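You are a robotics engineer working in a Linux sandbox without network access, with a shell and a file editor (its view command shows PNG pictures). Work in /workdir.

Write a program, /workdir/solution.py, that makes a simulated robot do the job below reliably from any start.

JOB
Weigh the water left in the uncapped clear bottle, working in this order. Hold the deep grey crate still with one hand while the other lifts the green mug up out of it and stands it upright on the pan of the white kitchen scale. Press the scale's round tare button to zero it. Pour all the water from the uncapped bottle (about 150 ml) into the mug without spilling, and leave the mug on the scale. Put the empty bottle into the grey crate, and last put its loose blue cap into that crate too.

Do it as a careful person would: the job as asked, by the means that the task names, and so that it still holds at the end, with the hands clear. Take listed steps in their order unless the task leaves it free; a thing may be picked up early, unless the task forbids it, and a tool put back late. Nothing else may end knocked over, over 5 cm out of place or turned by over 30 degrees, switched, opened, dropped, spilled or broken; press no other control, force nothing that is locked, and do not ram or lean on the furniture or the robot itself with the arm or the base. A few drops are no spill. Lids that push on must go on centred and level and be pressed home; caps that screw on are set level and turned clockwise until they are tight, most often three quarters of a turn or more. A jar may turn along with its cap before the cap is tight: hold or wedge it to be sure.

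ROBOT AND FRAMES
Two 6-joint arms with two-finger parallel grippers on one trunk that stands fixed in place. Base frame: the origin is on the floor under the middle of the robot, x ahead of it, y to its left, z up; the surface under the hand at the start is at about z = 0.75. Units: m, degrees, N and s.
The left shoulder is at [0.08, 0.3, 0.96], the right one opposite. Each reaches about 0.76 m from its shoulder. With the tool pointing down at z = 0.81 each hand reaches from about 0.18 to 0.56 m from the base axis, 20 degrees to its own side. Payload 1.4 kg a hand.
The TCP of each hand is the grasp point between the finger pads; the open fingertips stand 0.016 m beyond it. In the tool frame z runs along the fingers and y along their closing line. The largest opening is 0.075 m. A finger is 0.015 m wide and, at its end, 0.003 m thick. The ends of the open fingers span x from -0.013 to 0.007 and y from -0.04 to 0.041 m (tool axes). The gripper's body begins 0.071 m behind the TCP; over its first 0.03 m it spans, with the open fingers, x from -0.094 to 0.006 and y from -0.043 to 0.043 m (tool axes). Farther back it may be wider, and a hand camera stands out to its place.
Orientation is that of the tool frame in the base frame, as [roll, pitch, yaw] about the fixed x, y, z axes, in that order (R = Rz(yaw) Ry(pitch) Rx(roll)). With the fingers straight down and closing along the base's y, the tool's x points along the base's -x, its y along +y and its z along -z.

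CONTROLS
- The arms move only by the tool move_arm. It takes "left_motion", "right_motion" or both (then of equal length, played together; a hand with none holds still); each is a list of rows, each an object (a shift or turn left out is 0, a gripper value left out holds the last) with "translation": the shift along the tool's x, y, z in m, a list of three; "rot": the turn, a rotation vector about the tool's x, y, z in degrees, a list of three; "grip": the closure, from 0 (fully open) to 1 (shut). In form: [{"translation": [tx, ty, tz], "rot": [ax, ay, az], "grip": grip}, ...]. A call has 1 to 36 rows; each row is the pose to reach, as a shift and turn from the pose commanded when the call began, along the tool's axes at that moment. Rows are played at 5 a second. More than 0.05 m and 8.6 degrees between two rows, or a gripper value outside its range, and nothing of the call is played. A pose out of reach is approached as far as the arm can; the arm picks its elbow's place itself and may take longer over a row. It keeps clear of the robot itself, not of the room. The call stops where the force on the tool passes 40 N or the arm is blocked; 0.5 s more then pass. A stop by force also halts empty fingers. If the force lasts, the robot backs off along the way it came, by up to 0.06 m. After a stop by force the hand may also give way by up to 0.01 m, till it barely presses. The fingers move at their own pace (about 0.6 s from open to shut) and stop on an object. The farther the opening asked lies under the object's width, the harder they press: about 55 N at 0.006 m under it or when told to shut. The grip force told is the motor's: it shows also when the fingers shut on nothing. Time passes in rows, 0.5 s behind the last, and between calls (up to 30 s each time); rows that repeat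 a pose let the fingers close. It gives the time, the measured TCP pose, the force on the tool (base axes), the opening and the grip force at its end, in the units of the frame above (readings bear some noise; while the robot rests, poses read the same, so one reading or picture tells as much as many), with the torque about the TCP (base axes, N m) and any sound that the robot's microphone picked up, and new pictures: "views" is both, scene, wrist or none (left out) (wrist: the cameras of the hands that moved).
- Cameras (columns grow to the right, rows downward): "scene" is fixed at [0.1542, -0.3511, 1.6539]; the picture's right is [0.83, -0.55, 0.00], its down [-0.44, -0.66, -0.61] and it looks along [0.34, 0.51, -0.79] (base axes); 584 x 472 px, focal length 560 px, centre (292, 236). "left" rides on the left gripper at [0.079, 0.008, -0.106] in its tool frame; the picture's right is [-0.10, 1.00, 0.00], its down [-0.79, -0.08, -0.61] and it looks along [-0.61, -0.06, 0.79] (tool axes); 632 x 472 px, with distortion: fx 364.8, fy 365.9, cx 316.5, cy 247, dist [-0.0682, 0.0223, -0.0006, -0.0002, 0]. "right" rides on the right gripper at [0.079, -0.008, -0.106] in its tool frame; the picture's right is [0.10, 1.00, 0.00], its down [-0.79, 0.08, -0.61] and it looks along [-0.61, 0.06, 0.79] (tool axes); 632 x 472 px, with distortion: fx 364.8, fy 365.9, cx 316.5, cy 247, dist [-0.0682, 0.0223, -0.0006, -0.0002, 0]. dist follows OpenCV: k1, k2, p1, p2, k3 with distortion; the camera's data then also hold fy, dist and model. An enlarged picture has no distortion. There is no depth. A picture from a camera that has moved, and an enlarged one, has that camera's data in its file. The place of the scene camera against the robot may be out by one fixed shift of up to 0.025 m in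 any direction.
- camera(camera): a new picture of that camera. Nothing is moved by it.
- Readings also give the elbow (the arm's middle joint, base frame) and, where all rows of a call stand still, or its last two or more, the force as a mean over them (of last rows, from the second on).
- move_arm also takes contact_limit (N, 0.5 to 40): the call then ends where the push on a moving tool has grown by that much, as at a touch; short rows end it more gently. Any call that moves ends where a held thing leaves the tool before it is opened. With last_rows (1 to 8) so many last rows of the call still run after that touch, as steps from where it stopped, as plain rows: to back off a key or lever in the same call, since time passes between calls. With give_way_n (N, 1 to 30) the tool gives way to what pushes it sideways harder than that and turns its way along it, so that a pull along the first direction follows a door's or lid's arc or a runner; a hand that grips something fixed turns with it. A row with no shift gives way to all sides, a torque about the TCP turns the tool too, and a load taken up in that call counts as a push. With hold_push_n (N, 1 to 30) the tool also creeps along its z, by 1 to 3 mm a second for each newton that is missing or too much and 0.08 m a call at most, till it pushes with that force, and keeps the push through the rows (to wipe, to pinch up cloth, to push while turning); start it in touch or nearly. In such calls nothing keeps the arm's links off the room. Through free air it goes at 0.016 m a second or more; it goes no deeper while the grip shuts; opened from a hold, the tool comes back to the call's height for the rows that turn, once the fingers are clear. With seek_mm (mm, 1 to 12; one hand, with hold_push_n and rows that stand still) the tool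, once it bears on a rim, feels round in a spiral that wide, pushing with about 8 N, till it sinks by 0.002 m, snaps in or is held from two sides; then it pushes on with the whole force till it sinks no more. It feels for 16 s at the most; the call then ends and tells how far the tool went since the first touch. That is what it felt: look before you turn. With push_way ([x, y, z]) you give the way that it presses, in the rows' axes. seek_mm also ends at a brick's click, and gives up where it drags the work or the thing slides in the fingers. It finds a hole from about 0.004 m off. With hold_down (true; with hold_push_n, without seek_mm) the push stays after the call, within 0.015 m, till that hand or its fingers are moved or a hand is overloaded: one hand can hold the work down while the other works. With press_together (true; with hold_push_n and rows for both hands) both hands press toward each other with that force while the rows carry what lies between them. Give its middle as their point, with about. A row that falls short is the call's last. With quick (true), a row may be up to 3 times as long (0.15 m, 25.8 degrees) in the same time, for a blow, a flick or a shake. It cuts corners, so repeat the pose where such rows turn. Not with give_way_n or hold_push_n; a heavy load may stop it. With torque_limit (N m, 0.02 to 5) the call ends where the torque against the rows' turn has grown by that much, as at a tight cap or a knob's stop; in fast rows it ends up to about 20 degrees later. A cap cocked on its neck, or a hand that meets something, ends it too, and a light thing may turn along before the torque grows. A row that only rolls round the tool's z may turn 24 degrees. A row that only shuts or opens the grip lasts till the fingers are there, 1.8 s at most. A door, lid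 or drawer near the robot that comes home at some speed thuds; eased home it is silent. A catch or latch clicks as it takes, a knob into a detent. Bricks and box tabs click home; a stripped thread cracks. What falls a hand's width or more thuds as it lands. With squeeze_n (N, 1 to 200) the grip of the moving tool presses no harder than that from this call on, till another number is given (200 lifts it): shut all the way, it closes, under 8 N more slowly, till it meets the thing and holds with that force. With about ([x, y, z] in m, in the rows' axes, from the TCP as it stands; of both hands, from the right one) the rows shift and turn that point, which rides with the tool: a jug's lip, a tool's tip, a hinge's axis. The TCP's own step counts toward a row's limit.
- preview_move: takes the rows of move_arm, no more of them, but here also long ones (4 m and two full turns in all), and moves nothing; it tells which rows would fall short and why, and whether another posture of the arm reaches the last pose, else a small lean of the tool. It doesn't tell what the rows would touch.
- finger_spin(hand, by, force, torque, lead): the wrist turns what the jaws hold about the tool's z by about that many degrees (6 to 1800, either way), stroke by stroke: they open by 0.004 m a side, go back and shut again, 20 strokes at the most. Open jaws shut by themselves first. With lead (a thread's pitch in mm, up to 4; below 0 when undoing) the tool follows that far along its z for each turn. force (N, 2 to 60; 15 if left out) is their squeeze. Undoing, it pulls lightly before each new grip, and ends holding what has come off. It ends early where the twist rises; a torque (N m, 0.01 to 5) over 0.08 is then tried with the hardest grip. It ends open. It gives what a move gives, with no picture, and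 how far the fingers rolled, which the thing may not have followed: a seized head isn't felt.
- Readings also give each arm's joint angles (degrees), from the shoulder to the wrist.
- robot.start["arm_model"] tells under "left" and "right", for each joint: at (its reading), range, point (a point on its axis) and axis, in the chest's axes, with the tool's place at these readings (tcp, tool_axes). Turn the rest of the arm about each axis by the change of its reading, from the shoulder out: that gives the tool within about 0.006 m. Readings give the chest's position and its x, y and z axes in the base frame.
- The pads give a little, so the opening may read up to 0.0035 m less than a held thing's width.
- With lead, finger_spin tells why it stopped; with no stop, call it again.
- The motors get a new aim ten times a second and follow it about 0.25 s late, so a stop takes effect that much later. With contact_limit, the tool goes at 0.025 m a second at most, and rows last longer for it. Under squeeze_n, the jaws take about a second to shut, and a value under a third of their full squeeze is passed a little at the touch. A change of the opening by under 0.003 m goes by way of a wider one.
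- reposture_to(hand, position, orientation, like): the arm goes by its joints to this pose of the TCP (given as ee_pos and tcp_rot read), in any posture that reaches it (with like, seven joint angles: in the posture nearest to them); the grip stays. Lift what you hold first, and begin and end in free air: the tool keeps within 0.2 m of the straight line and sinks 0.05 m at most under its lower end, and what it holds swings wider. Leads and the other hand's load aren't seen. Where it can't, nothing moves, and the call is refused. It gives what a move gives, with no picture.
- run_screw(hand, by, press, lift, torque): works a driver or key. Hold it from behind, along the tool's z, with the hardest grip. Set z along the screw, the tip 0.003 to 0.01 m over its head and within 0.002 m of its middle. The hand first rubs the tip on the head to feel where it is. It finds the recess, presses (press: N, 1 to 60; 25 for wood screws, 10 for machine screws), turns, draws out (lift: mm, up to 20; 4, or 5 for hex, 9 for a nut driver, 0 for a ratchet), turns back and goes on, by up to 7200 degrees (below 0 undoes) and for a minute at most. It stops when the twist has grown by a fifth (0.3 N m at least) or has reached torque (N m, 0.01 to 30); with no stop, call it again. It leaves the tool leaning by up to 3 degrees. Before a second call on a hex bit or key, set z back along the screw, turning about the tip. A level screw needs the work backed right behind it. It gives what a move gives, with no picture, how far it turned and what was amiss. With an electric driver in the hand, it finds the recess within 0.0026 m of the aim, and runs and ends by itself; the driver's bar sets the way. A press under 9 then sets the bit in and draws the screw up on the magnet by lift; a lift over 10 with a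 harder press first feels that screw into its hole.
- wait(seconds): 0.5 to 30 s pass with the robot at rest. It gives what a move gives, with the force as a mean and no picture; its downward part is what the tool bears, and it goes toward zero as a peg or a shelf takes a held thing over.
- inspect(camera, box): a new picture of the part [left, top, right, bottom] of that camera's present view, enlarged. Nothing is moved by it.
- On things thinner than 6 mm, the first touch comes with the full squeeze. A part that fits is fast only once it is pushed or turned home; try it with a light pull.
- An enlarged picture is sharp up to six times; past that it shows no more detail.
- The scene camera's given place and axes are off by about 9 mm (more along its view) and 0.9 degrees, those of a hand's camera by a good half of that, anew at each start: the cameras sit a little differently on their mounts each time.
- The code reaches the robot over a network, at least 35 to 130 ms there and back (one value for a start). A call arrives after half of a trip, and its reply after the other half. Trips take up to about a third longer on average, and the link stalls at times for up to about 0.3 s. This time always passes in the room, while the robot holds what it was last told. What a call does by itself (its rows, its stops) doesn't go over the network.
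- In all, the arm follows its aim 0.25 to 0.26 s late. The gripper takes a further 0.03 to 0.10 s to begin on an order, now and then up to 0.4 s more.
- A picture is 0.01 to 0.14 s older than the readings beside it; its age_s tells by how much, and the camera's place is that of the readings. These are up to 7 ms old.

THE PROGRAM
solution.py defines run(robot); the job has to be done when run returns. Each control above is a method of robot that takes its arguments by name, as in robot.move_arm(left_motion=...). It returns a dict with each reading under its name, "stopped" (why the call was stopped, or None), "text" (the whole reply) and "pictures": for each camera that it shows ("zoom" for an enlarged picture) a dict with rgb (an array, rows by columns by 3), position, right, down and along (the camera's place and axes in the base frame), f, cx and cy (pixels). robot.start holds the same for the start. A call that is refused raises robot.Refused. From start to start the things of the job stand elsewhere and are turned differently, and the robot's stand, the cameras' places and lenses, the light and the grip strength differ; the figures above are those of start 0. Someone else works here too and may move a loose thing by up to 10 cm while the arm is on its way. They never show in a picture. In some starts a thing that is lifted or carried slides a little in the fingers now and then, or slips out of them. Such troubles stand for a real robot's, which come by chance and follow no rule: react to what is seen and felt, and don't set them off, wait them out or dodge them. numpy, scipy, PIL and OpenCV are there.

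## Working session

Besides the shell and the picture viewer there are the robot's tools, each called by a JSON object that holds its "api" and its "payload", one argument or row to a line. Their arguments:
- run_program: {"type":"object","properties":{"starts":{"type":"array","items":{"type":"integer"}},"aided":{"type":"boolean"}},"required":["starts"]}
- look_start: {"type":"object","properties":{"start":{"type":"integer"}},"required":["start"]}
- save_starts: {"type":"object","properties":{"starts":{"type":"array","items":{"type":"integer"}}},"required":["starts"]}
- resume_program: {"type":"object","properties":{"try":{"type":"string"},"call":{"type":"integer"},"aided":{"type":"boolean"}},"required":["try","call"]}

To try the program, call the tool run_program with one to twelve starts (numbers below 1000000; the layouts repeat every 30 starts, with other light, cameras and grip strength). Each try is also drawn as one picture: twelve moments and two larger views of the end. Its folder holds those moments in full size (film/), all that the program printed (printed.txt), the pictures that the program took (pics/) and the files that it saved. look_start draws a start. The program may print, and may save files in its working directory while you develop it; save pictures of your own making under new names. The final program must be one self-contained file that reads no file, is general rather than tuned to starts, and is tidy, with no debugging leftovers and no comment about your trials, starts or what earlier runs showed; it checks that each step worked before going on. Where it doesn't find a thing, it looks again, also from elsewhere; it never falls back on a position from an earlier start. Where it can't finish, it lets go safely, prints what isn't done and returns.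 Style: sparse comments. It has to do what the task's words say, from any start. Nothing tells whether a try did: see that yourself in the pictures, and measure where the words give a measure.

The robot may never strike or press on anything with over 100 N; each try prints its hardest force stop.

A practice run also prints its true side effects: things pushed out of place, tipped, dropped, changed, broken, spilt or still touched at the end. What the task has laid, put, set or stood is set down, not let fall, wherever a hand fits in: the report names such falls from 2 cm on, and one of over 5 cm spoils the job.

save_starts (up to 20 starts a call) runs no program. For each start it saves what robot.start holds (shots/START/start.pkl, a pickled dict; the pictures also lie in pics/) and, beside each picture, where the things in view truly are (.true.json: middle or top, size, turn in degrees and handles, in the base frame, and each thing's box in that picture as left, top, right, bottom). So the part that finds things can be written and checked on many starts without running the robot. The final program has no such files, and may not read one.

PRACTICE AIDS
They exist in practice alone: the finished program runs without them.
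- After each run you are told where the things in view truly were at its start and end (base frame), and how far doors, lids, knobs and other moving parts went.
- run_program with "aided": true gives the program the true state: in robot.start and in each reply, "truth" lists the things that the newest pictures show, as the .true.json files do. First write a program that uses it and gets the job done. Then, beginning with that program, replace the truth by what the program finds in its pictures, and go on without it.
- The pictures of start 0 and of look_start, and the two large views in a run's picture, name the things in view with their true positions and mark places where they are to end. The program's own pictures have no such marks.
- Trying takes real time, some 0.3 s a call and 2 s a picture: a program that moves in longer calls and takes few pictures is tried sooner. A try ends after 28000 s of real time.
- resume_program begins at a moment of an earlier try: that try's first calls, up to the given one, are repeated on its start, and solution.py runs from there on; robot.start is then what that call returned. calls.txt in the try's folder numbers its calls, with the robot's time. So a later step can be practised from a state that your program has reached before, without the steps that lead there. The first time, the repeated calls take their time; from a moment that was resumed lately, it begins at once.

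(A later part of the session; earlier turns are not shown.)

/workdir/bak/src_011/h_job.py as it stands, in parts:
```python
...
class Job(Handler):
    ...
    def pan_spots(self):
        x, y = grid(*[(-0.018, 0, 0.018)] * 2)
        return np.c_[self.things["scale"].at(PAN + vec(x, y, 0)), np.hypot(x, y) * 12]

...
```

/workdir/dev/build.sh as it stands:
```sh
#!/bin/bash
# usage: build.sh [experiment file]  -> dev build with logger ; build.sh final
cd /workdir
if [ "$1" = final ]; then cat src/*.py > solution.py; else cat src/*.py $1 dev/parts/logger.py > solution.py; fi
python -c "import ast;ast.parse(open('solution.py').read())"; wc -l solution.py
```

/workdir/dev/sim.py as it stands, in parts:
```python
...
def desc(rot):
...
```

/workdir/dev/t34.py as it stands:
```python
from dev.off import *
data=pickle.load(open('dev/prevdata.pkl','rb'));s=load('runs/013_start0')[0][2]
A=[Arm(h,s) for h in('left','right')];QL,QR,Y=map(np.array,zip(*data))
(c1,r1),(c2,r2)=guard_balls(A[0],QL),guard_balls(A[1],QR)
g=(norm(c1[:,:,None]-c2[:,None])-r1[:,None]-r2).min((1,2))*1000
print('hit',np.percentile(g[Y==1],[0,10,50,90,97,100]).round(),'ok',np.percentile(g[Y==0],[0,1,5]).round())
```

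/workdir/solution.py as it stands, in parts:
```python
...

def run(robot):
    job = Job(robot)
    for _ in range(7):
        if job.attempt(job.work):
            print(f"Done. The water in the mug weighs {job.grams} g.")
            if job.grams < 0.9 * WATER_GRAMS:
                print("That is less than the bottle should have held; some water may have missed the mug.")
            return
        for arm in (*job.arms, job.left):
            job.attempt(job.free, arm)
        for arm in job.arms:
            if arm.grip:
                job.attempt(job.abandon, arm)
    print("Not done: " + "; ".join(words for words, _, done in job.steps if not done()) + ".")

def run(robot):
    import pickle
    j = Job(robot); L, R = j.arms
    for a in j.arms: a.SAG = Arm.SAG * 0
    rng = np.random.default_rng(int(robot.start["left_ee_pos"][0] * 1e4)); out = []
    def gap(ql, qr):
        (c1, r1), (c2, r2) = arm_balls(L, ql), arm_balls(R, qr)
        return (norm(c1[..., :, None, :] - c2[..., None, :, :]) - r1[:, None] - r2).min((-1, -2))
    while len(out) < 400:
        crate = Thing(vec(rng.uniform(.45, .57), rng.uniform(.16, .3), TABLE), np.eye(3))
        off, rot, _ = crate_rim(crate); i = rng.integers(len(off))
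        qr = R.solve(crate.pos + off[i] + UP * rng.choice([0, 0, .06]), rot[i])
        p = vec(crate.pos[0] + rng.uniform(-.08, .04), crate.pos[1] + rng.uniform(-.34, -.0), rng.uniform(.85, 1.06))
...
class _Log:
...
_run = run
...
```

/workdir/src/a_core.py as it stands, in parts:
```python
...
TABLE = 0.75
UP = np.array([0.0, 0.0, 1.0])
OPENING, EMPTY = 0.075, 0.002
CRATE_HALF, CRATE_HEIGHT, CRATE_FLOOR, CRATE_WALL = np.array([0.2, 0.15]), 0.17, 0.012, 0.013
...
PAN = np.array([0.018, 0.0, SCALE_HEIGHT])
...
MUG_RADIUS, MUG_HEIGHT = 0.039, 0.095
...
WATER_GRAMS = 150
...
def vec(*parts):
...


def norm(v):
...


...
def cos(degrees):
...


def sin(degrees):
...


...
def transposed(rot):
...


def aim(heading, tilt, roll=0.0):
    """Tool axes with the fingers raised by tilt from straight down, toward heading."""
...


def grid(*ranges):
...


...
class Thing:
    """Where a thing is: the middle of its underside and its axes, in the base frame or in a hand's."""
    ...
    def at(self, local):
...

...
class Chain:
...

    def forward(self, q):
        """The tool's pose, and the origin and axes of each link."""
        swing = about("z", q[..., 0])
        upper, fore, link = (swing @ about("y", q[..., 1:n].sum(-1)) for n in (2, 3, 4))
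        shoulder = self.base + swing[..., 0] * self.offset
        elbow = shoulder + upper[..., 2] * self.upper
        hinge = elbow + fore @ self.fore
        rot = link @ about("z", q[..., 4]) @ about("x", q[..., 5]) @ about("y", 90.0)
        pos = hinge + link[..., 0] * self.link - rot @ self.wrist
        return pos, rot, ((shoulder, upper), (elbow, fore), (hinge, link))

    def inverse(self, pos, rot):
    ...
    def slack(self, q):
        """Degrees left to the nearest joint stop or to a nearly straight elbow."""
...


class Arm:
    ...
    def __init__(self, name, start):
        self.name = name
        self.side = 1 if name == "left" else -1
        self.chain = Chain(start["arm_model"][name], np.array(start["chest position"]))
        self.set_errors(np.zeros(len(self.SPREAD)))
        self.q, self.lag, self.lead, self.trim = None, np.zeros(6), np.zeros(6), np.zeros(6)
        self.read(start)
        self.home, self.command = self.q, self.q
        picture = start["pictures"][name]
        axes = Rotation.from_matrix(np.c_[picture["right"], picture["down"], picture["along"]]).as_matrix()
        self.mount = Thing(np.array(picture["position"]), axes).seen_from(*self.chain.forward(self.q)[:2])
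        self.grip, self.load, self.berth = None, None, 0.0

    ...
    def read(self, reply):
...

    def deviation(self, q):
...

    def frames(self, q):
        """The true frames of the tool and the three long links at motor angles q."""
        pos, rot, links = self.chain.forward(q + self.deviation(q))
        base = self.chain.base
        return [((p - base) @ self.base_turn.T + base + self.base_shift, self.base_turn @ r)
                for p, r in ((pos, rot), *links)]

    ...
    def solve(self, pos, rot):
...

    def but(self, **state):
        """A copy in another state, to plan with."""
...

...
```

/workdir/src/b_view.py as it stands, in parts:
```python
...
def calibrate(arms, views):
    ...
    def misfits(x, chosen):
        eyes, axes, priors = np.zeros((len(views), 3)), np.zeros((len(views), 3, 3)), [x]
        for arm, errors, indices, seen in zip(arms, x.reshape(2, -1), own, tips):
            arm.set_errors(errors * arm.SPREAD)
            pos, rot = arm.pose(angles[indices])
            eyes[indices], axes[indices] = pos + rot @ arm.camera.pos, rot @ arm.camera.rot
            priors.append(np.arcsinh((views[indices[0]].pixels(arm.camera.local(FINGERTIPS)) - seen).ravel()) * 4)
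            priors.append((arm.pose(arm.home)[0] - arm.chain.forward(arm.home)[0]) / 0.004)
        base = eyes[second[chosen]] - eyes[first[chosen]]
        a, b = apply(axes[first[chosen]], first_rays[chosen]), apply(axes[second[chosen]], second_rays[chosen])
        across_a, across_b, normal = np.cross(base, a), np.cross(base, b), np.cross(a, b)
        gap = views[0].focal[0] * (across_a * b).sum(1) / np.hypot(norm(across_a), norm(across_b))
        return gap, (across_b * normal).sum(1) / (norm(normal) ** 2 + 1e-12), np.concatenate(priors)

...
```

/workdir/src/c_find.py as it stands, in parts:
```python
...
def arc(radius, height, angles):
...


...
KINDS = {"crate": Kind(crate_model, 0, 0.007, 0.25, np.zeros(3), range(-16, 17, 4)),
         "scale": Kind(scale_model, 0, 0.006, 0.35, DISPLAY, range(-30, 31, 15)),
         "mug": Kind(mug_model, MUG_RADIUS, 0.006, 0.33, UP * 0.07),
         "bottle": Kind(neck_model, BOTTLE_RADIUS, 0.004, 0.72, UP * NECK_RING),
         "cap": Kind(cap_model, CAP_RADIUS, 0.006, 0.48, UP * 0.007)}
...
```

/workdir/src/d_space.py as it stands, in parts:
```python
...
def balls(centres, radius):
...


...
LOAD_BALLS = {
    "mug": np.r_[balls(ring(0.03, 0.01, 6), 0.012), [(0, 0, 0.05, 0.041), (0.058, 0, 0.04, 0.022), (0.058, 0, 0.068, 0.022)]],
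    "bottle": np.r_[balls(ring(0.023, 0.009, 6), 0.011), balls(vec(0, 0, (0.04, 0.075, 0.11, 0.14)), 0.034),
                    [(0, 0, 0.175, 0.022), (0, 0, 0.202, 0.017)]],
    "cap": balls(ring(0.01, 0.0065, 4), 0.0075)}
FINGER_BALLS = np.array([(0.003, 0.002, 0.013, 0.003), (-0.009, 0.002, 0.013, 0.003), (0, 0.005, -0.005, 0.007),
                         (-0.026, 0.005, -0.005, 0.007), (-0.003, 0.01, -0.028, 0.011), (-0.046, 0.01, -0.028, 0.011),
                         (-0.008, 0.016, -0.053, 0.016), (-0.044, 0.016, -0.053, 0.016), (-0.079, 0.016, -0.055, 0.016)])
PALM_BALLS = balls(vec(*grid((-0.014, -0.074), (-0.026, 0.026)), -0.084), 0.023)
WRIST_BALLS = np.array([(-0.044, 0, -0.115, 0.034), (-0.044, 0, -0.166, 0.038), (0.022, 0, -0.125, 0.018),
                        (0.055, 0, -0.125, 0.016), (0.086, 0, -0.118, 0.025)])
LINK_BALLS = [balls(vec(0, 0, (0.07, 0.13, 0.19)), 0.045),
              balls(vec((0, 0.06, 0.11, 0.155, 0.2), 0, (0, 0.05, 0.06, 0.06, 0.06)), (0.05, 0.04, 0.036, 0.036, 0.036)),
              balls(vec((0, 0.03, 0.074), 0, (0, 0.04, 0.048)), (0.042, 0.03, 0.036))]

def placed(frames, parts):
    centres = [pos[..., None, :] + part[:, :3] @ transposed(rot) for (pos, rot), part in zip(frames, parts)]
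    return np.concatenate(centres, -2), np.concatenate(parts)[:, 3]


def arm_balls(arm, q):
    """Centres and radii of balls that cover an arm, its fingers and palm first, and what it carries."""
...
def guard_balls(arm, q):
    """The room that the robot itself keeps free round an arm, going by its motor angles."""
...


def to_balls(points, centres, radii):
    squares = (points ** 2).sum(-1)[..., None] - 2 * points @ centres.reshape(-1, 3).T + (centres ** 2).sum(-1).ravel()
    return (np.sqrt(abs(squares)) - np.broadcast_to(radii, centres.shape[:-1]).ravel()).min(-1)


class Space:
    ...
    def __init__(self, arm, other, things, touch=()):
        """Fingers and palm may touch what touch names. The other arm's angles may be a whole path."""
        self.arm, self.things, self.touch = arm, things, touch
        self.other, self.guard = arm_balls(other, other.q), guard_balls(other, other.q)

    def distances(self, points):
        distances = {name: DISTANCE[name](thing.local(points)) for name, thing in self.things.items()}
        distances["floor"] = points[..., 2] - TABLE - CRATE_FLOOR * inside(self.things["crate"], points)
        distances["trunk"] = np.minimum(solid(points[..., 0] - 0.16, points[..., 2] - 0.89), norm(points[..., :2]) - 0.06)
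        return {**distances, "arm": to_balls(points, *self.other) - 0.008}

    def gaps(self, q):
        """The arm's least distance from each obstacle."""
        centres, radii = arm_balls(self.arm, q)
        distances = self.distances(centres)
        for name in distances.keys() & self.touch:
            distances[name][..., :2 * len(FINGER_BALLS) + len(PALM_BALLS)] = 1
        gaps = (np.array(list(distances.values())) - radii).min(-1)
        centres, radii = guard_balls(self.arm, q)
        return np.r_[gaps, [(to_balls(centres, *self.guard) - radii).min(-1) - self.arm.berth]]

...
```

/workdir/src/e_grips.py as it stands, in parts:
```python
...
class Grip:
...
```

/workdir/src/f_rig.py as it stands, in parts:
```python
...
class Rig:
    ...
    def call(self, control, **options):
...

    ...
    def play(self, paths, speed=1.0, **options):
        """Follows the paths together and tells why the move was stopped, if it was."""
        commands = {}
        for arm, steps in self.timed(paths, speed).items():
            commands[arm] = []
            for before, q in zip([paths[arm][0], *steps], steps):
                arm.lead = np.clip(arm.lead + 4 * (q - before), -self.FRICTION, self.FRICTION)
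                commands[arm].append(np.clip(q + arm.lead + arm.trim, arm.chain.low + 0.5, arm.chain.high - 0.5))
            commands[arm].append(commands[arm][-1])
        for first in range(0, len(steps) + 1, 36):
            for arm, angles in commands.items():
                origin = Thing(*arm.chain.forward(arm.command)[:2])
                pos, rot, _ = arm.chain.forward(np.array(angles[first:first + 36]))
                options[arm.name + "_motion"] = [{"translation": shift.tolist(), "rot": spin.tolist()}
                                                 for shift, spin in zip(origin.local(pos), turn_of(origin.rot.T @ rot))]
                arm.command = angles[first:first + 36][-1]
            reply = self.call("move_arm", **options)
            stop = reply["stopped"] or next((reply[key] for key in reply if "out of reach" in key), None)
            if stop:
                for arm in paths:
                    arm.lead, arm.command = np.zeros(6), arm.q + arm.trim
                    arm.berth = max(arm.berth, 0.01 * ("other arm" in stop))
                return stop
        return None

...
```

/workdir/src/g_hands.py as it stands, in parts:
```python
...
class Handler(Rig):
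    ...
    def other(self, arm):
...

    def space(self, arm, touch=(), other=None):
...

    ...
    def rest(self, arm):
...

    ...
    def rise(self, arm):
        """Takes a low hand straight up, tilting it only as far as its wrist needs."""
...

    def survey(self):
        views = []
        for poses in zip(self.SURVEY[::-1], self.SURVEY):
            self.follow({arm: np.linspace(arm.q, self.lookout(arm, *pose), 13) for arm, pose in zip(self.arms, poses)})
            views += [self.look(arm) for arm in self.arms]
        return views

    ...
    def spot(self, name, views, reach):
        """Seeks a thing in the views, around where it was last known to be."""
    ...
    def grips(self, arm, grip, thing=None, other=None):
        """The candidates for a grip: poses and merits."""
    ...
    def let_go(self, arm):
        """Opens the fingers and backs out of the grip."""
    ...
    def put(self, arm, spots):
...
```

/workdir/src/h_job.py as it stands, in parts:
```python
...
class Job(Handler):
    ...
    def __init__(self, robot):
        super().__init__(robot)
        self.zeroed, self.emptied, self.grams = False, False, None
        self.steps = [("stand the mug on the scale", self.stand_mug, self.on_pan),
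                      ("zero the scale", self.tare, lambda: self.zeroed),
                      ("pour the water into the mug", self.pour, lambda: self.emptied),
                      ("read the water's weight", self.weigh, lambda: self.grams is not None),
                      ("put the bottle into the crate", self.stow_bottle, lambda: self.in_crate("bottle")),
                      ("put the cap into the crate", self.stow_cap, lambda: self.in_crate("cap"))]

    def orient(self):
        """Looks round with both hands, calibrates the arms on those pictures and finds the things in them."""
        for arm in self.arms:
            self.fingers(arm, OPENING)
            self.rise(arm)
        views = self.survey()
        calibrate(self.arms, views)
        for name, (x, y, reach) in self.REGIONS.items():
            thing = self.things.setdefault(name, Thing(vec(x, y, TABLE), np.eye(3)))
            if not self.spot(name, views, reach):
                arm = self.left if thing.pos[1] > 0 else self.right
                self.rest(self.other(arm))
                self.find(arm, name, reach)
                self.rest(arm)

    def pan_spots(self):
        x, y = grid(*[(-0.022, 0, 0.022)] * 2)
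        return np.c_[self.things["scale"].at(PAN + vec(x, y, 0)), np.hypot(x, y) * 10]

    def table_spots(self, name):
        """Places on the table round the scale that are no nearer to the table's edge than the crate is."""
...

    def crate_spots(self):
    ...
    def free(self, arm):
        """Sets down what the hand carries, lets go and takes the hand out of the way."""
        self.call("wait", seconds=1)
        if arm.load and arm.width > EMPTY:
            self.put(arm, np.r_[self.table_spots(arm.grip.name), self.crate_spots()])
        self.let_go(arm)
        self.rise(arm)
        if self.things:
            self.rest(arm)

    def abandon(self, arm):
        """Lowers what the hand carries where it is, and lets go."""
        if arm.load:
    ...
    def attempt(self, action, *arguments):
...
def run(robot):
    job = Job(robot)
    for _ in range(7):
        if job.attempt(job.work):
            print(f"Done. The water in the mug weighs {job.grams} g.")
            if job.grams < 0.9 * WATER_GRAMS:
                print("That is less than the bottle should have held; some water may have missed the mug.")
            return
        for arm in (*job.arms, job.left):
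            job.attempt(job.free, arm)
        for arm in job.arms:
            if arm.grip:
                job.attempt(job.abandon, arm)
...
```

```bash
cd /workdir && python - <<'E'
def sub(p,a,b,n=1):
    s=open(p).read();assert s.count(a)==n,(p,a,s.count(a));open(p,'w').write(s.replace(a,b))
p='src/d_space.py';s=open(p).read()
a=s.index('def placed(');b=s.index('def to_balls(')
open(p,'w').write(s[:a]+'''def arm_balls(arm, q, guard=False):
    """Centres and radii of balls that cover an arm, its fingers and palm first, and what it carries.

    With guard: the room that the robot itself keeps free round the arm, going by the motor angles alone.
    """
    finger = FINGER_BALLS + [0, arm.width / 2, 0, 0]
    hand = [finger, finger * [1, -1, 1, 1], PALM_BALLS, WRIST_BALLS]
    if arm.load and not guard:
        load = LOAD_BALLS[arm.grip.name]
        hand.append(balls(arm.load.at(load[:, :3]), load[:, 3]))
    parts = [np.concatenate(hand), *[link + [0, 0, 0, 0.014 * guard] for link in LINK_BALLS]]
    frames = arm.chain.frames(q) if guard else arm.frames(q)
    centres = [pos[..., None, :] + part[:, :3] @ transposed(rot) for (pos, rot), part in zip(frames, parts)]
    return np.concatenate(centres, -2), np.concatenate(parts)[:, 3]


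'''+s[b:])
sub(p,'guard_balls(other, other.q)','arm_balls(other, other.q, guard=True)')
sub(p,'guard_balls(self.arm, q)','arm_balls(self.arm, q, guard=True)')
p='src/a_core.py'
sub(p,'''    def forward(self, q):
        """The tool's pose, and the origin and axes of each link."""''','''    def frames(self, q):
        """The poses of the tool and the three long links."""''')
sub(p,'''        return pos, rot, ((shoulder, upper), (elbow, fore), (hinge, link))
''','''        return (pos, rot), (shoulder, upper), (elbow, fore), (hinge, link)

    def pose(self, q):
        return self.frames(q)[0]
''')
sub(p,'self.chain.forward(self.q)[:2]','self.chain.pose(self.q)')
sub(p,'''        pos, rot, links = self.chain.forward(q + self.deviation(q))
        base = self.chain.base
        return [((p - base) @ self.base_turn.T + base + self.base_shift, self.base_turn @ r)
                for p, r in ((pos, rot), *links)]''','''        base = self.chain.base
        return [((pos - base) @ self.base_turn.T + base + self.base_shift, self.base_turn @ rot)
                for pos, rot in self.chain.frames(q + self.deviation(q))]''')
sub('src/b_view.py','arm.chain.forward(arm.home)','arm.chain.pose(arm.home)')
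sub('src/f_rig.py','arm.chain.forward(arm.command)[:2]','arm.chain.pose(arm.command)')
sub('src/f_rig.py','pos, rot, _ = arm.chain.forward(','pos, rot = arm.chain.pose(')
E
sed -i 's/guard_balls(A\[0\],QL),guard_balls(A\[1\],QR)/arm_balls(A[0],QL,1),arm_balls(A[1],QR,1)/' dev/t34.py; python -m dev.t34
cat > dev/t26.py <<'E'
from dev.off import *
for run in sys.argv[1:]:
  L,arms,V=survey(run);best=[(1,),(1,)]
  for c,(n,k,r) in enumerate(L):
    if 'left_joint angles' not in r: continue
    for a in arms: a.read(r)
    for g in (0,1):
      (c1,r1),(c2,r2)=[arm_balls(a,a.q,g) for a in arms]
      D=norm(c1[:,None]-c2[None])-r1[:,None]-r2[None]
      best[g]=min(best[g],(D.min().round(3),c,*map(int,np.unravel_index(D.argmin(),D.shape))))
  print(run,'true',best[0],'guard',best[1])
E
python -m dev.t26 runs/012_start{17,39,6,3,42,46,48} runs/011_start8
```

```text
hit [-38. -23. -13.  -5.  -0.   6.] ok [-46. -31. -23.]
runs/012_start17 true (np.float64(0.012), 49, 26, 18) guard (np.float64(-0.01), 60, 31, 37)
runs/012_start39 true (np.float64(-0.014), 70, 19, 17) guard (np.float64(-0.015), 51, 30, 37)
runs/012_start6 true (np.float64(0.031), 114, 32, 37) guard (np.float64(0.007), 114, 32, 37)
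runs/012_start3 true (np.float64(0.035), 49, 26, 18) guard (np.float64(0.013), 57, 32, 36)
runs/012_start42 true (np.float64(0.036), 64, 26, 33) guard (np.float64(0.012), 51, 30, 37)
runs/012_start46 true (np.float64(0.032), 50, 30, 37) guard (np.float64(0.004), 50, 30, 37)
runs/012_start48 true (np.float64(0.03), 55, 32, 37) guard (np.float64(-0.001), 62, 33, 37)
runs/011_start8 true (np.float64(0.028), 54, 31, 36) guard (np.float64(0.005), 54, 31, 36)
```

```bash
cd /workdir && cat > dev/t35.py <<'E'
from dev.sim import *
def crate_rim2(crate):
    spare, tilt, wall = grid((0, 0.01, 0.025,.05,.08,.12), (50,60, 68, 73, 77, 80,83), (0, 1))
    corner = 0.02 + 0.011 * sin(tilt) / cos(tilt) + spare
    local = vec(corner * wall, corner * (1 - wall), CRATE_HEIGHT - 0.005) - [*(CRATE_HALF - CRATE_WALL / 2), 0]
    return local @ crate.rot.T, aim(crate.yaw + 90 * (1 - wall), tilt), 0*tilt
G=Grip("crate", crate_rim2, KINDS["crate"], 0.046, 25, (0.003, 0.025), ("crate",))
for seed in (1,2):
  j=Dry(17,seed);left,right=j.arms;pos,rot,m=j.grips(right,G);out=[]
  for i in np.nonzero(m>-np.inf)[0]:
    h=right.but(q=right.solve(pos[i],rot[i]),width=CRATE_WALL)
    heading,tilt,side,x,y=grid(np.arange(-70,41,10),np.arange(15,66,5),(-90,90),(-.025,0,.025),(0,.025))
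    p=j.things['scale'].at(PAN+vec(x,y,0))+arc(MUG_RADIUS-.004,MUG_HEIGHT-.012,heading+side);r=aim(heading,tilt)
    sp=j.space(left.but(width=.04),('mug',),h);del sp.things['mug']
    q=left.solve(np.array([p,p+UP*.05]),r);ok=left.chain.slack(q).min(0)>3
    g=sp.gaps(q[:,ok]).min(1);k=g.min(0).argmax()
    out.append((g.min(0)[k].round(3),desc(rot[i]),(pos[i]-j.things['crate'].pos).round(3)[:2],round(m[i],1),[a[ok][k] for a in(heading,tilt,side,x,y)],g[-2:,k].round(3)))
  for o in sorted(out,key=lambda o:-o[0])[:7]: print(*o[:4],np.array(o[4]),o[5])
  print()
E
python -m dev.t35
```

```text
-0.006 h0 t80 [-0.111 -0.144] 0.7 [ 0.    40.    90.    -0.025  0.025] [ 0.007 -0.006]
-0.007 h0 t77 [-0.126 -0.144] 1.0 [ 0.    40.    90.    -0.025  0.025] [ 0.005 -0.007]
-0.01 h0 t73 [-0.138 -0.144] 1.0 [-10.     40.     90.     -0.025   0.025] [-0.005 -0.01 ]
-0.01 h0 t80 [-0.101 -0.144] -0.1 [10.    40.    90.    -0.025  0.025] [-0.002 -0.01 ]
-0.012 h90 t73 [-0.194 -0.088] 1.0 [-30.     45.     90.      0.025   0.025] [ 0.006 -0.011]
-0.012 h90 t77 [-0.194 -0.076] 1.0 [-30.     45.     90.      0.025   0.025] [ 0.009 -0.008]
-0.012 h90 t80 [-0.194 -0.061] 0.7 [-30.     45.     90.      0.025   0.025] [ 0.012 -0.009]

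-0.002 h90 t73 [-0.194 -0.088] 1.0 [-40.     50.     90.      0.025   0.   ] [-0.    -0.002]
-0.002 h90 t77 [-0.194 -0.076] 1.0 [-40.     50.     90.      0.025   0.   ] [0.003 0.001]
-0.002 h0 t77 [-0.126 -0.144] 1.0 [-20.     45.     90.      0.025   0.025] [-0.002 -0.001]
-0.002 h90 t80 [-0.194 -0.061] 0.7 [-40.     50.     90.      0.025   0.   ] [ 0.007 -0.002]
-0.002 h0 t80 [-0.111 -0.144] 0.7 [-10.     40.     90.      0.      0.025] [-0.002 -0.   ]
-0.005 h90 t68 [-0.194 -0.096] 1.0 [-40.     50.     90.      0.025   0.   ] [-0.004 -0.005]
-0.005 h0 t80 [-0.101 -0.144] -0.1 [-10.     40.     90.      0.      0.025] [-0.005 -0.005]
```

```bash
cd /workdir && python - <<'E'
def sub(p,a,b,n=1):
    s=open(p).read();assert s.count(a)==n,(p,a,s.count(a));open(p,'w').write(s.replace(a,b))
sub('src/d_space.py','0.014 * guard','0.01 * guard')
sub('src/f_rig.py','arm.chain.low + 0.5, arm.chain.high - 0.5','arm.chain.low + 1, arm.chain.high - 1')
p='src/g_hands.py'
sub(p,'''    def survey(self):''','''    def ease(self, arm):
        """Turns single joints a little, so long as that takes the arm out of a tight spot."""
        for _ in range(3):
            tries = arm.q + 2 * np.r_[np.zeros((1, 6)), np.eye(6), -np.eye(6)]
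            best = norm(np.minimum(self.space(arm).gaps(tries).T - 0.02, 0)).argmin()
            if best:
                self.play({arm: tries[[0, best]]}, 0.5)

    def survey(self):''')
p='src/h_job.py'
sub(p,'''        self.zeroed, self.emptied, self.grams = False, False, None
''','''        self.things = {name: Thing(vec(x, y, TABLE), np.eye(3)) for name, (x, y, _) in self.REGIONS.items()}
        self.zeroed, self.emptied, self.grams = False, False, None
''')
sub(p,'''        for name, (x, y, reach) in self.REGIONS.items():
            thing = self.things.setdefault(name, Thing(vec(x, y, TABLE), np.eye(3)))
            if not self.spot(name, views, reach):
                arm = self.left if thing.pos[1] > 0 else self.right
''','''        for name, (_, _, reach) in self.REGIONS.items():
            if not self.spot(name, views, reach):
                arm = self.left if self.things[name].pos[1] > 0 else self.right
''')
sub(p,'''        self.call("wait", seconds=1)
        if arm.load and arm.width > EMPTY:
            self.put(arm, np.r_[self.table_spots(arm.grip.name), self.crate_spots()])
        self.let_go(arm)
        self.rise(arm)
        if self.things:
            self.rest(arm)
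''','''        self.call("wait", seconds=1)
        if arm.load and arm.width > EMPTY:
            self.ease(arm)
            self.put(arm, np.r_[self.table_spots(arm.grip.name), self.crate_spots()])
        self.let_go(arm)
        self.ease(arm)
        self.rise(arm)
        self.rest(arm)
        arm.command = arm.q + arm.trim
''')
a=open(p).read();i=a.index('    for _ in range(7):')
open(p,'w').write(a[:i]+'''    ready = True
    for _ in range(9):
        if ready and job.attempt(job.work):
            print(f"Done. The water in the mug weighs {job.grams} g.")
            if job.grams < 0.9 * WATER_GRAMS:
                print("That is less than the bottle should have held; some water may have missed the mug.")
            return
        ready = all([job.attempt(job.free, arm) for arm in job.arms])
    for arm in job.arms:
        job.attempt(job.abandon, arm)
    print("Not done: " + "; ".join(words for words, _, done in job.steps if not done()) + ".")
''')
E
for s in 1 2 3; do python -m dev.sim stand_mug $s 17 6 9; done
```

```text
17 [0.5591 0.1777] 7s rows202 r:crate_rim h90 t60 m1.0 | l:mug_rim h-30 t40 m1.0 | EARLY | put [ 0.53 -0.11] h-20 t40 crate34
6 [0.51   0.1806] 11s rows206 r:crate_rim h0 t77 m1.0 | l:mug_rim h-40 t35 m1.0 | put [ 0.48 -0.09] h10 t35 arm25
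9 [0.5078 0.1785] 6s rows203 r:crate_rim h0 t73 m1.0 | l:mug_rim h-30 t35 m1.0 | put [ 0.47 -0.09] h10 t35 arm25
17 [0.5593 0.182 ] 8s rows200 r:crate_rim h90 t60 m1.0 | l:mug_rim h-40 t35 m1.0 | EARLY | put [ 0.53 -0.09] h-10 t35 crate32
6 [0.5065 0.1773] 8s rows200 r:crate_rim h0 t77 m1.0 | l:mug_rim h-30 t35 m1.0 | put [ 0.47 -0.09] h10 t35 arm19
9 [0.5101 0.1827] 14s rows208 r:crate_rim h0 t77 m1.0 | l:mug_rim h-40 t40 m1.0 | put [ 0.48 -0.09] h10 t40 arm27
17 [0.5593 0.1824] 7s rows201 r:crate_rim h90 t60 m1.0 | l:mug_rim h-40 t40 m1.0 | EARLY | put [ 0.53 -0.11] h-20 t40 crate35
6 [0.5084 0.1805] 8s rows206 r:crate_rim h0 t77 m1.0 | l:mug_rim h-30 t40 m1.0 | put [ 0.47 -0.09] h10 t40 arm24
9 [0.51   0.1821] 6s rows208 r:crate_rim h0 t77 m1.0 | l:mug_rim h-40 t40 m1.0 | put [ 0.48 -0.09] h10 t40 arm28
```

```bash
cd /workdir && python - <<'E'
def sub(p,a,b,n=1):
    s=open(p).read();assert s.count(a)==n,(p,a,s.count(a));open(p,'w').write(s.replace(a,b))
p='src/h_job.py'
sub(p,'(-0.022, 0, 0.022)','(-0.026, 0, 0.026)')
sub(p,'np.hypot(x, y) * 10]','np.hypot(x, y) * 12]')
sub('src/d_space.py','*self.other) - 0.008','*self.other) - 0.006')
E
for s in 1 2 3 4 5 6; do python -m dev.sim stand_mug $s 17; done
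```

```text
17 [0.5591 0.1777] 7s rows202 r:crate_rim h90 t60 m1.0 | l:mug_rim h-30 t40 m1.0 | EARLY | put [ 0.52 -0.11] h-20 t40 crate34
17 [0.5593 0.182 ] 6s rows210 r:crate_rim h0 t77 m1.0 | l:mug_rim h-40 t40 m1.0 | put [ 0.52 -0.09] h-0 t40 arm14
17 [0.5593 0.1824] 6s rows202 r:crate_rim h90 t60 m1.0 | l:mug_rim h-40 t40 m1.0 | EARLY | put [ 0.52 -0.11] h-20 t40 crate35
17 [0.5607 0.183 ] 6s rows195 r:crate_rim h0 t77 m1.0 | l:mug_rim h-40 t40 m1.0 | EARLY | put [ 0.54 -0.11] h-20 t40 crate33
17 [0.5572 0.1776] 6s rows201 r:crate_rim h90 t60 m1.0 | l:mug_rim h-30 t40 m1.0 | EARLY | put [ 0.52 -0.11] h-20 t40 crate32
17 [0.5611 0.1804] 6s rows199 r:crate_rim h90 t60 m1.0 | l:mug_rim h-40 t35 m1.0 | EARLY | put [ 0.52 -0.09] h-0 t35 crate36
```

```bash
cd /workdir && mkdir -p bak && cp -r src bak/src_013 && cat > dev/parts/exp7.py <<'E'

_Job = Job
class Job(_Job):
    def __init__(self, robot):
        super().__init__(robot)
        for a in self.arms: a.berth = -0.04
    def pan_spots(self):
        x, y = grid(*[(-0.022, 0, 0.022)] * 2)
        return np.c_[self.things["scale"].at(PAN + vec(x, y, 0)), np.hypot(x, y) * 10]
    def pour(self):
        raise SystemExit
E
sed -i 's/arm.berth = max(arm.berth, 0.01 \* ("other arm" in stop))/arm.berth = 0.012 if "other arm" in stop else arm.berth/' src/f_rig.py; dev/build.sh dev/parts/exp7.py; cp solution.py /tmp/exp7.py; dev/build.sh dev/parts/none.py; python - <<'E'
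s=open('/workdir/solution.py').read()
s=s.replace('def run(robot):\n    _run(_Log(robot))','''def run(robot):
    if abs(robot.start["left_ee_pos"][0] - X39) < 1e-9:
        _i = Job.__init__
        def init(self, robot):
            _i(self, robot)
            for a in self.arms: a.berth = -0.04
        Job.__init__ = init
    _run(_Log(robot))''')
from dev.lib import *
s=s.replace('X39',repr(load('runs/012_start39')[0][2]['left_ee_pos'][0]))
open('/workdir/solution.py','w').write(s)
E
```

```text
1544 solution.py
1534 solution.py
```

{"api": "run_program", "payload": {
  "starts": [39,3,31,32,33,34,35,36,37,40,43,44],
  "aided": true
}}

```text
start 39: the program ran to its end; ended at 545 s after 269 calls; force stops 0; side effects: none; picture: runs/014_start39/film.png
truly, at the start (base frame, m): spare crate middle [0.51, 0.18, 0.835], turned 0.0 degrees; mug middle [0.462, 0.15, 0.809], turned 180.0 degrees; kitchen scale pan top [0.498, -0.11, 0.768], turned -90.0 degrees; kitchen scale tare button middle [0.394, -0.165, 0.769], slid to -0.0 (shut 0.0, open 0.002); water bottle middle [0.443, -0.252, 0.856], turned -8.0 degrees; spare crate top [0.51, 0.18, 0.762], turned 0.0 degrees; lid middle [0.61, -0.23, 0.756], turned -90.0 degrees; kitchen scale middle [0.48, -0.11, 0.759], turned -90.0 degrees
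truly, at the end (base frame, m): spare crate middle [0.51, 0.18, 0.835], turned 0.0 degrees; mug middle [0.461, -0.091, 0.815], turned -144.0 degrees; kitchen scale pan top [0.498, -0.11, 0.768], turned -90.0 degrees; kitchen scale tare button middle [0.394, -0.165, 0.769], slid to -0.0 (shut 0.0, open 0.002); water bottle middle [0.429, 0.132, 0.868], turned 62.0 degrees; spare crate top [0.51, 0.18, 0.762], turned 0.0 degrees; lid middle [0.599, 0.225, 0.768], turned 153.0 degrees; kitchen scale middle [0.48, -0.11, 0.759], turned -90.0 degrees
truly, parts that move: kitchen scale tare button slides from 0 (shut) to 2 (open) mm: -0 at the start, -0 to 2 on the way, -0 at the end
Trouble: a move was stopped: stopped in row 15 (right hand): the held thing left the tool; the commanded pose is now the measured one.
Done. The water in the mug weighs 155 g.

start 3: the program ran to its end; ended at 432 s after 207 calls; force stops 0; side effects: none; picture: runs/014_start3/film.png
truly, at the start (base frame, m): spare crate middle [0.51, 0.23, 0.835], turned 0.0 degrees; mug middle [0.462, 0.2, 0.809], turned 180.0 degrees; kitchen scale pan top [0.498, -0.06, 0.768], turned -90.0 degrees; kitchen scale tare button middle [0.394, -0.115, 0.769], slid to -0.0 (shut 0.0, open 0.002); water bottle middle [0.468, -0.207, 0.856], turned 140.0 degrees; spare crate top [0.51, 0.23, 0.762], turned 0.0 degrees; lid middle [0.61, -0.18, 0.756], turned -90.0 degrees; kitchen scale middle [0.48, -0.06, 0.759], turned -90.0 degrees
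truly, at the end (base frame, m): spare crate middle [0.51, 0.23, 0.835], turned 0.0 degrees; mug middle [0.462, -0.078, 0.815], turned -144.0 degrees; kitchen scale pan top [0.498, -0.06, 0.768], turned -90.0 degrees; kitchen scale tare button middle [0.394, -0.115, 0.769], slid to -0.0 (shut 0.0, open 0.002); water bottle middle [0.387, 0.152, 0.868], turned -80.0 degrees; spare crate top [0.51, 0.23, 0.762], turned 0.0 degrees; lid middle [0.554, 0.21, 0.768], turned -83.0 degrees; kitchen scale middle [0.48, -0.06, 0.759], turned -90.0 degrees
truly, parts that move: kitchen scale tare button slides from 0 (shut) to 2 (open) mm: -0 at the start, -0 to 2 on the way, -0 at the end
Done. The water in the mug weighs 155 g.

start 31: the program ran to its end; ended at 517 s after 260 calls; force stops 0; side effects: none; picture: runs/014_start31/film.png
truly, at the start (base frame, m): spare crate middle [0.51, 0.28, 0.835], turned 0.0 degrees; mug middle [0.462, 0.25, 0.809], turned 180.0 degrees; kitchen scale pan top [0.498, -0.01, 0.768], turned -90.0 degrees; kitchen scale tare button middle [0.394, -0.065, 0.769], slid to -0.0 (shut 0.0, open 0.002); water bottle middle [0.467, -0.151, 0.856], turned 103.0 degrees; spare crate top [0.51, 0.28, 0.762], turned 0.0 degrees; lid middle [0.61, -0.13, 0.756], turned -90.0 degrees; kitchen scale middle [0.48, -0.01, 0.759], turned -90.0 degrees
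truly, at the end (base frame, m): spare crate middle [0.509, 0.279, 0.835], turned 0.0 degrees; mug middle [0.459, -0.015, 0.815], turned -150.0 degrees; kitchen scale pan top [0.498, -0.01, 0.768], turned -90.0 degrees; kitchen scale tare button middle [0.394, -0.065, 0.769], slid to -0.0 (shut 0.0, open 0.002); water bottle middle [0.381, 0.195, 0.868], turned 122.0 degrees; spare crate top [0.509, 0.279, 0.762], turned 0.0 degrees; lid middle [0.55, 0.26, 0.768], turned -90.0 degrees
truly, parts that move: kitchen scale tare button slides from 0 (shut) to 2 (open) mm: -0 at the start, -0 to 2 on the way, -0 at the end
Trouble: the bottle is not to be seen.
Done. The water in the mug weighs 155 g.

start 32: the program ran to its end; ended at 422 s after 213 calls; force stops 0; side effects: none; picture: runs/014_start32/film.png
truly, at the start (base frame, m): spare crate middle [0.51, 0.28, 0.835], turned 0.0 degrees; mug middle [0.462, 0.25, 0.809], turned 180.0 degrees; kitchen scale pan top [0.498, -0.01, 0.768], turned -90.0 degrees; water bottle middle [0.486, -0.174, 0.856], turned -91.0 degrees; spare crate top [0.51, 0.28, 0.762], turned 0.0 degrees; lid middle [0.61, -0.13, 0.756], turned -90.0 degrees; kitchen scale middle [0.48, -0.01, 0.759], turned -90.0 degrees
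truly, at the end (base frame, m): spare crate middle [0.51, 0.28, 0.835], turned 0.0 degrees; mug middle [0.458, -0.017, 0.815], turned -152.0 degrees; kitchen scale tare button middle [0.394, -0.065, 0.769], slid to -0.0 (shut 0.0, open 0.002); water bottle middle [0.38, 0.198, 0.868], turned -70.0 degrees; spare crate top [0.51, 0.28, 0.762], turned 0.0 degrees; lid middle [0.556, 0.26, 0.768], turned -89.0 degrees
truly, parts that move: kitchen scale tare button slides from 0 (shut) to 2 (open) mm: -0 at the start, -0 to 2 on the way, -0 at the end
Done. The water in the mug weighs 155 g.

start 33: the program ran to its end; ended at 423 s after 201 calls; force stops 0; side effects: none; picture: runs/014_start33/film.png
truly, at the start (base frame, m): spare crate middle [0.51, 0.23, 0.835], turned 0.0 degrees; mug middle [0.462, 0.2, 0.809], turned 180.0 degrees; kitchen scale pan top [0.498, -0.06, 0.768], turned -90.0 degrees; kitchen scale tare button middle [0.394, -0.115, 0.769], slid to -0.0 (shut 0.0, open 0.002); water bottle middle [0.468, -0.207, 0.856], turned 140.0 degrees; spare crate top [0.51, 0.23, 0.762], turned 0.0 degrees; lid middle [0.61, -0.18, 0.756], turned -90.0 degrees; kitchen scale middle [0.48, -0.06, 0.759], turned -90.0 degrees
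truly, at the end (base frame, m): spare crate middle [0.51, 0.23, 0.835], turned 0.0 degrees; mug middle [0.459, -0.069, 0.815], turned -149.0 degrees; kitchen scale pan top [0.498, -0.06, 0.768], turned -90.0 degrees; kitchen scale tare button middle [0.394, -0.115, 0.769], slid to -0.0 (shut 0.0, open 0.002); water bottle middle [0.383, 0.148, 0.868], turned 101.0 degrees; spare crate top [0.51, 0.23, 0.762], turned 0.0 degrees; lid middle [0.553, 0.209, 0.768], turned -120.0 degrees
truly, parts that move: kitchen scale tare button slides from 0 (shut) to 2 (open) mm: -0 at the start, -0 to 1.8 on the way, -0 at the end
Done. The water in the mug weighs 155 g.

start 34: the program ran to its end; ended at 419 s after 210 calls; force stops 0; side effects: none; picture: runs/014_start34/film.png
truly, at the start (base frame, m): spare crate middle [0.518, 0.277, 0.835], turned 0.0 degrees; mug middle [0.47, 0.247, 0.809], turned 180.0 degrees; kitchen scale pan top [0.498, -0.01, 0.768], turned -90.0 degrees; kitchen scale tare button middle [0.394, -0.065, 0.769], slid to -0.0 (shut 0.0, open 0.002); water bottle middle [0.484, -0.164, 0.856], turned -172.0 degrees; spare crate top [0.518, 0.277, 0.762], turned 0.0 degrees; lid middle [0.61, -0.13, 0.756], turned -90.0 degrees; kitchen scale middle [0.48, -0.01, 0.759], turned -90.0 degrees
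truly, at the end (base frame, m): spare crate middle [0.518, 0.276, 0.835], turned 0.0 degrees; mug middle [0.462, -0.021, 0.815], turned -138.0 degrees; kitchen scale pan top [0.498, -0.01, 0.768], turned -90.0 degrees; kitchen scale tare button middle [0.394, -0.065, 0.769], slid to -0.0 (shut 0.0, open 0.002); water bottle middle [0.392, 0.195, 0.868], turned -34.0 degrees; spare crate top [0.518, 0.276, 0.762], turned 0.0 degrees; lid middle [0.568, 0.257, 0.768], turned -52.0 degrees
truly, parts that move: kitchen scale tare button slides from 0 (shut) to 2 (open) mm: -0 at the start, -0 to 2 on the way, -0 at the end
Done. The water in the mug weighs 155 g.

start 35: the program ran to its end; ended at 408 s after 196 calls; force stops 0; side effects: none; picture: runs/014_start35/film.png
truly, at the start (base frame, m): spare crate middle [0.467, 0.279, 0.835], turned 0.0 degrees; mug middle [0.414, 0.25, 0.809], turned 180.0 degrees; kitchen scale pan top [0.448, -0.01, 0.768], turned -90.0 degrees; kitchen scale tare button middle [0.344, -0.065, 0.769], slid to -0.0 (shut 0.0, open 0.002); water bottle middle [0.488, -0.169, 0.856], turned 32.0 degrees; spare crate top [0.467, 0.279, 0.762], turned 0.0 degrees; lid middle [0.56, -0.13, 0.756], turned -90.0 degrees; kitchen scale middle [0.43, -0.01, 0.759], turned -90.0 degrees
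truly, at the end (base frame, m): spare crate middle [0.466, 0.279, 0.835], turned 0.0 degrees; mug middle [0.474, -0.031, 0.815], turned -107.0 degrees; kitchen scale pan top [0.448, -0.01, 0.768], turned -90.0 degrees; kitchen scale tare button middle [0.344, -0.065, 0.769], slid to -0.0 (shut 0.0, open 0.002); water bottle middle [0.335, 0.199, 0.868], turned 61.0 degrees; spare crate top [0.466, 0.279, 0.762], turned 0.0 degrees; lid middle [0.467, 0.263, 0.768], turned -61.0 degrees
truly, parts that move: kitchen scale tare button slides from 0 (shut) to 2 (open) mm: -0 at the start, -0 to 2 on the way, -0 at the end
Done. The water in the mug weighs 154 g.

start 36: the program ran to its end; ended at 448 s after 213 calls; force stops 0; side effects: none; picture: runs/014_start36/film.png
truly, at the start (base frame, m): spare crate middle [0.51, 0.18, 0.835], turned 0.0 degrees; mug middle [0.462, 0.15, 0.809], turned 180.0 degrees; kitchen scale pan top [0.498, -0.11, 0.768], turned -90.0 degrees; kitchen scale tare button middle [0.394, -0.165, 0.769], slid to -0.0 (shut 0.0, open 0.002); water bottle middle [0.472, -0.259, 0.856], turned 123.0 degrees; lid middle [0.61, -0.23, 0.756], turned -90.0 degrees; kitchen scale middle [0.48, -0.11, 0.759], turned -90.0 degrees
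truly, at the end (base frame, m): spare crate middle [0.51, 0.18, 0.835], turned 0.0 degrees; mug middle [0.461, -0.094, 0.815], turned -139.0 degrees; kitchen scale pan top [0.498, -0.11, 0.768], turned -90.0 degrees; kitchen scale tare button middle [0.394, -0.165, 0.769], slid to -0.0 (shut 0.0, open 0.002); water bottle middle [0.386, 0.132, 0.868], turned 96.0 degrees; spare crate top [0.51, 0.18, 0.762], turned 0.0 degrees; lid middle [0.597, 0.225, 0.768], turned -30.0 degrees; kitchen scale middle [0.48, -0.11, 0.759], turned -90.0 degrees
truly, parts that move: kitchen scale tare button slides from 0 (shut) to 2 (open) mm: -0 at the start, -0 to 2 on the way, -0 at the end
Done. The water in the mug weighs 155 g.

start 37: the program ran to its end; ended at 437 s after 217 calls; force stops 0; side effects: none; picture: runs/014_start37/film.png
truly, at the start (base frame, m): spare crate middle [0.51, 0.23, 0.835], turned 0.0 degrees; mug middle [0.462, 0.2, 0.809], turned 180.0 degrees; kitchen scale pan top [0.498, -0.06, 0.768], turned -90.0 degrees; kitchen scale tare button middle [0.394, -0.115, 0.769], slid to -0.0 (shut 0.0, open 0.002); water bottle middle [0.538, -0.226, 0.856], turned 164.0 degrees; spare crate top [0.51, 0.23, 0.762], turned 0.0 degrees; lid middle [0.61, -0.18, 0.756], turned -90.0 degrees; kitchen scale middle [0.48, -0.06, 0.759], turned -90.0 degrees
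truly, at the end (base frame, m): spare crate middle [0.51, 0.23, 0.835], turned 0.0 degrees; mug middle [0.456, -0.067, 0.815], turned -145.0 degrees; kitchen scale pan top [0.498, -0.06, 0.768], turned -90.0 degrees; kitchen scale tare button middle [0.394, -0.115, 0.769], slid to -0.0 (shut 0.0, open 0.002); water bottle middle [0.384, 0.149, 0.868], turned -118.0 degrees; spare crate top [0.51, 0.23, 0.762], turned 0.0 degrees; lid middle [0.558, 0.212, 0.768], turned -92.0 degrees
truly, parts that move: kitchen scale tare button slides from 0 (shut) to 2 (open) mm: -0 at the start, -0 to 2 on the way, -0 at the end
Done. The water in the mug weighs 155 g.

start 40: the program ran to its end; ended at 441 s after 220 calls; force stops 0; side effects: none; picture: runs/014_start40/film.png
truly, at the start (base frame, m): spare crate middle [0.56, 0.28, 0.835], turned 0.0 degrees; mug middle [0.512, 0.25, 0.809], turned 180.0 degrees; kitchen scale pan top [0.548, -0.01, 0.768], turned -90.0 degrees; kitchen scale tare button middle [0.444, -0.065, 0.769], slid to -0.0 (shut 0.0, open 0.002); water bottle middle [0.49, -0.17, 0.856], turned 156.0 degrees; lid middle [0.66, -0.13, 0.756], turned -90.0 degrees; kitchen scale middle [0.53, -0.01, 0.759], turned -90.0 degrees
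truly, at the end (base frame, m): spare crate middle [0.56, 0.279, 0.835], turned 0.0 degrees; mug middle [0.54, -0.021, 0.815], turned -130.0 degrees; kitchen scale tare button middle [0.444, -0.065, 0.769], slid to -0.0 (shut 0.0, open 0.002); water bottle middle [0.428, 0.2, 0.868], turned -123.0 degrees; spare crate top [0.56, 0.279, 0.762], turned 0.0 degrees; lid middle [0.604, 0.263, 0.768], turned -86.0 degrees
truly, parts that move: kitchen scale tare button slides from 0 (shut) to 2 (open) mm: -0 at the start, -0 to 2 on the way, -0 at the end
Done. The water in the mug weighs 155 g.

start 43: the program ran to its end; ended at 419 s after 209 calls; force stops 0; side effects: none; picture: runs/014_start43/film.png
truly, at the start (base frame, m): spare crate middle [0.51, 0.28, 0.835], turned 0.0 degrees; mug middle [0.462, 0.25, 0.809], turned 180.0 degrees; kitchen scale pan top [0.498, -0.01, 0.768], turned -90.0 degrees; kitchen scale tare button middle [0.394, -0.065, 0.769], slid to -0.0 (shut 0.0, open 0.002); water bottle middle [0.481, -0.166, 0.856], turned 66.0 degrees; spare crate top [0.51, 0.28, 0.762], turned 0.0 degrees; lid middle [0.61, -0.13, 0.756], turned -90.0 degrees; kitchen scale middle [0.48, -0.01, 0.759], turned -90.0 degrees
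truly, at the end (base frame, m): spare crate middle [0.51, 0.279, 0.835], turned 0.0 degrees; mug middle [0.492, -0.026, 0.815], turned -118.0 degrees; kitchen scale pan top [0.498, -0.01, 0.768], turned -90.0 degrees; kitchen scale tare button middle [0.394, -0.065, 0.769], slid to -0.0 (shut 0.0, open 0.002); water bottle middle [0.379, 0.197, 0.868], turned 24.0 degrees; spare crate top [0.51, 0.279, 0.762], turned 0.0 degrees; lid middle [0.507, 0.264, 0.768], turned -40.0 degrees
truly, parts that move: kitchen scale tare button slides from 0 (shut) to 2 (open) mm: -0 at the start, -0 to 2 on the way, -0 at the end
Done. The water in the mug weighs 155 g.

start 44: the program ran to its end; ended at 561 s after 279 calls; force stops 0; side effects: none; picture: runs/014_start44/film.png
truly, at the start (base frame, m): spare crate middle [0.51, 0.28, 0.835], turned 0.0 degrees; mug middle [0.462, 0.25, 0.809], turned 180.0 degrees; kitchen scale pan top [0.498, -0.01, 0.768], turned -90.0 degrees; kitchen scale tare button middle [0.394, -0.065, 0.769], slid to -0.0 (shut 0.0, open 0.002); water bottle middle [0.397, -0.18, 0.856], turned 8.0 degrees; spare crate top [0.51, 0.28, 0.762], turned 0.0 degrees; lid middle [0.61, -0.13, 0.756], turned -90.0 degrees; kitchen scale middle [0.48, -0.01, 0.759], turned -90.0 degrees
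truly, at the end (base frame, m): spare crate middle [0.51, 0.28, 0.835], turned 0.0 degrees; mug middle [0.466, 0.006, 0.815], turned -130.0 degrees; kitchen scale pan top [0.498, -0.01, 0.768], turned -90.0 degrees; kitchen scale tare button middle [0.394, -0.065, 0.769], slid to -0.0 (shut 0.0, open 0.002); water bottle middle [0.38, 0.199, 0.868], turned 78.0 degrees; spare crate top [0.51, 0.28, 0.762], turned 0.0 degrees; lid middle [0.551, 0.259, 0.768], turned -57.0 degrees
truly, parts that move: kitchen scale tare button slides from 0 (shut) to 2 (open) mm: -0 at the start, -0 to 2 on the way, -0 at the end
Trouble: a move was stopped: stopped in row 10 (left hand): the held thing left the tool; the commanded pose is now the measured one.
Done. The water in the mug weighs 155 g.
```

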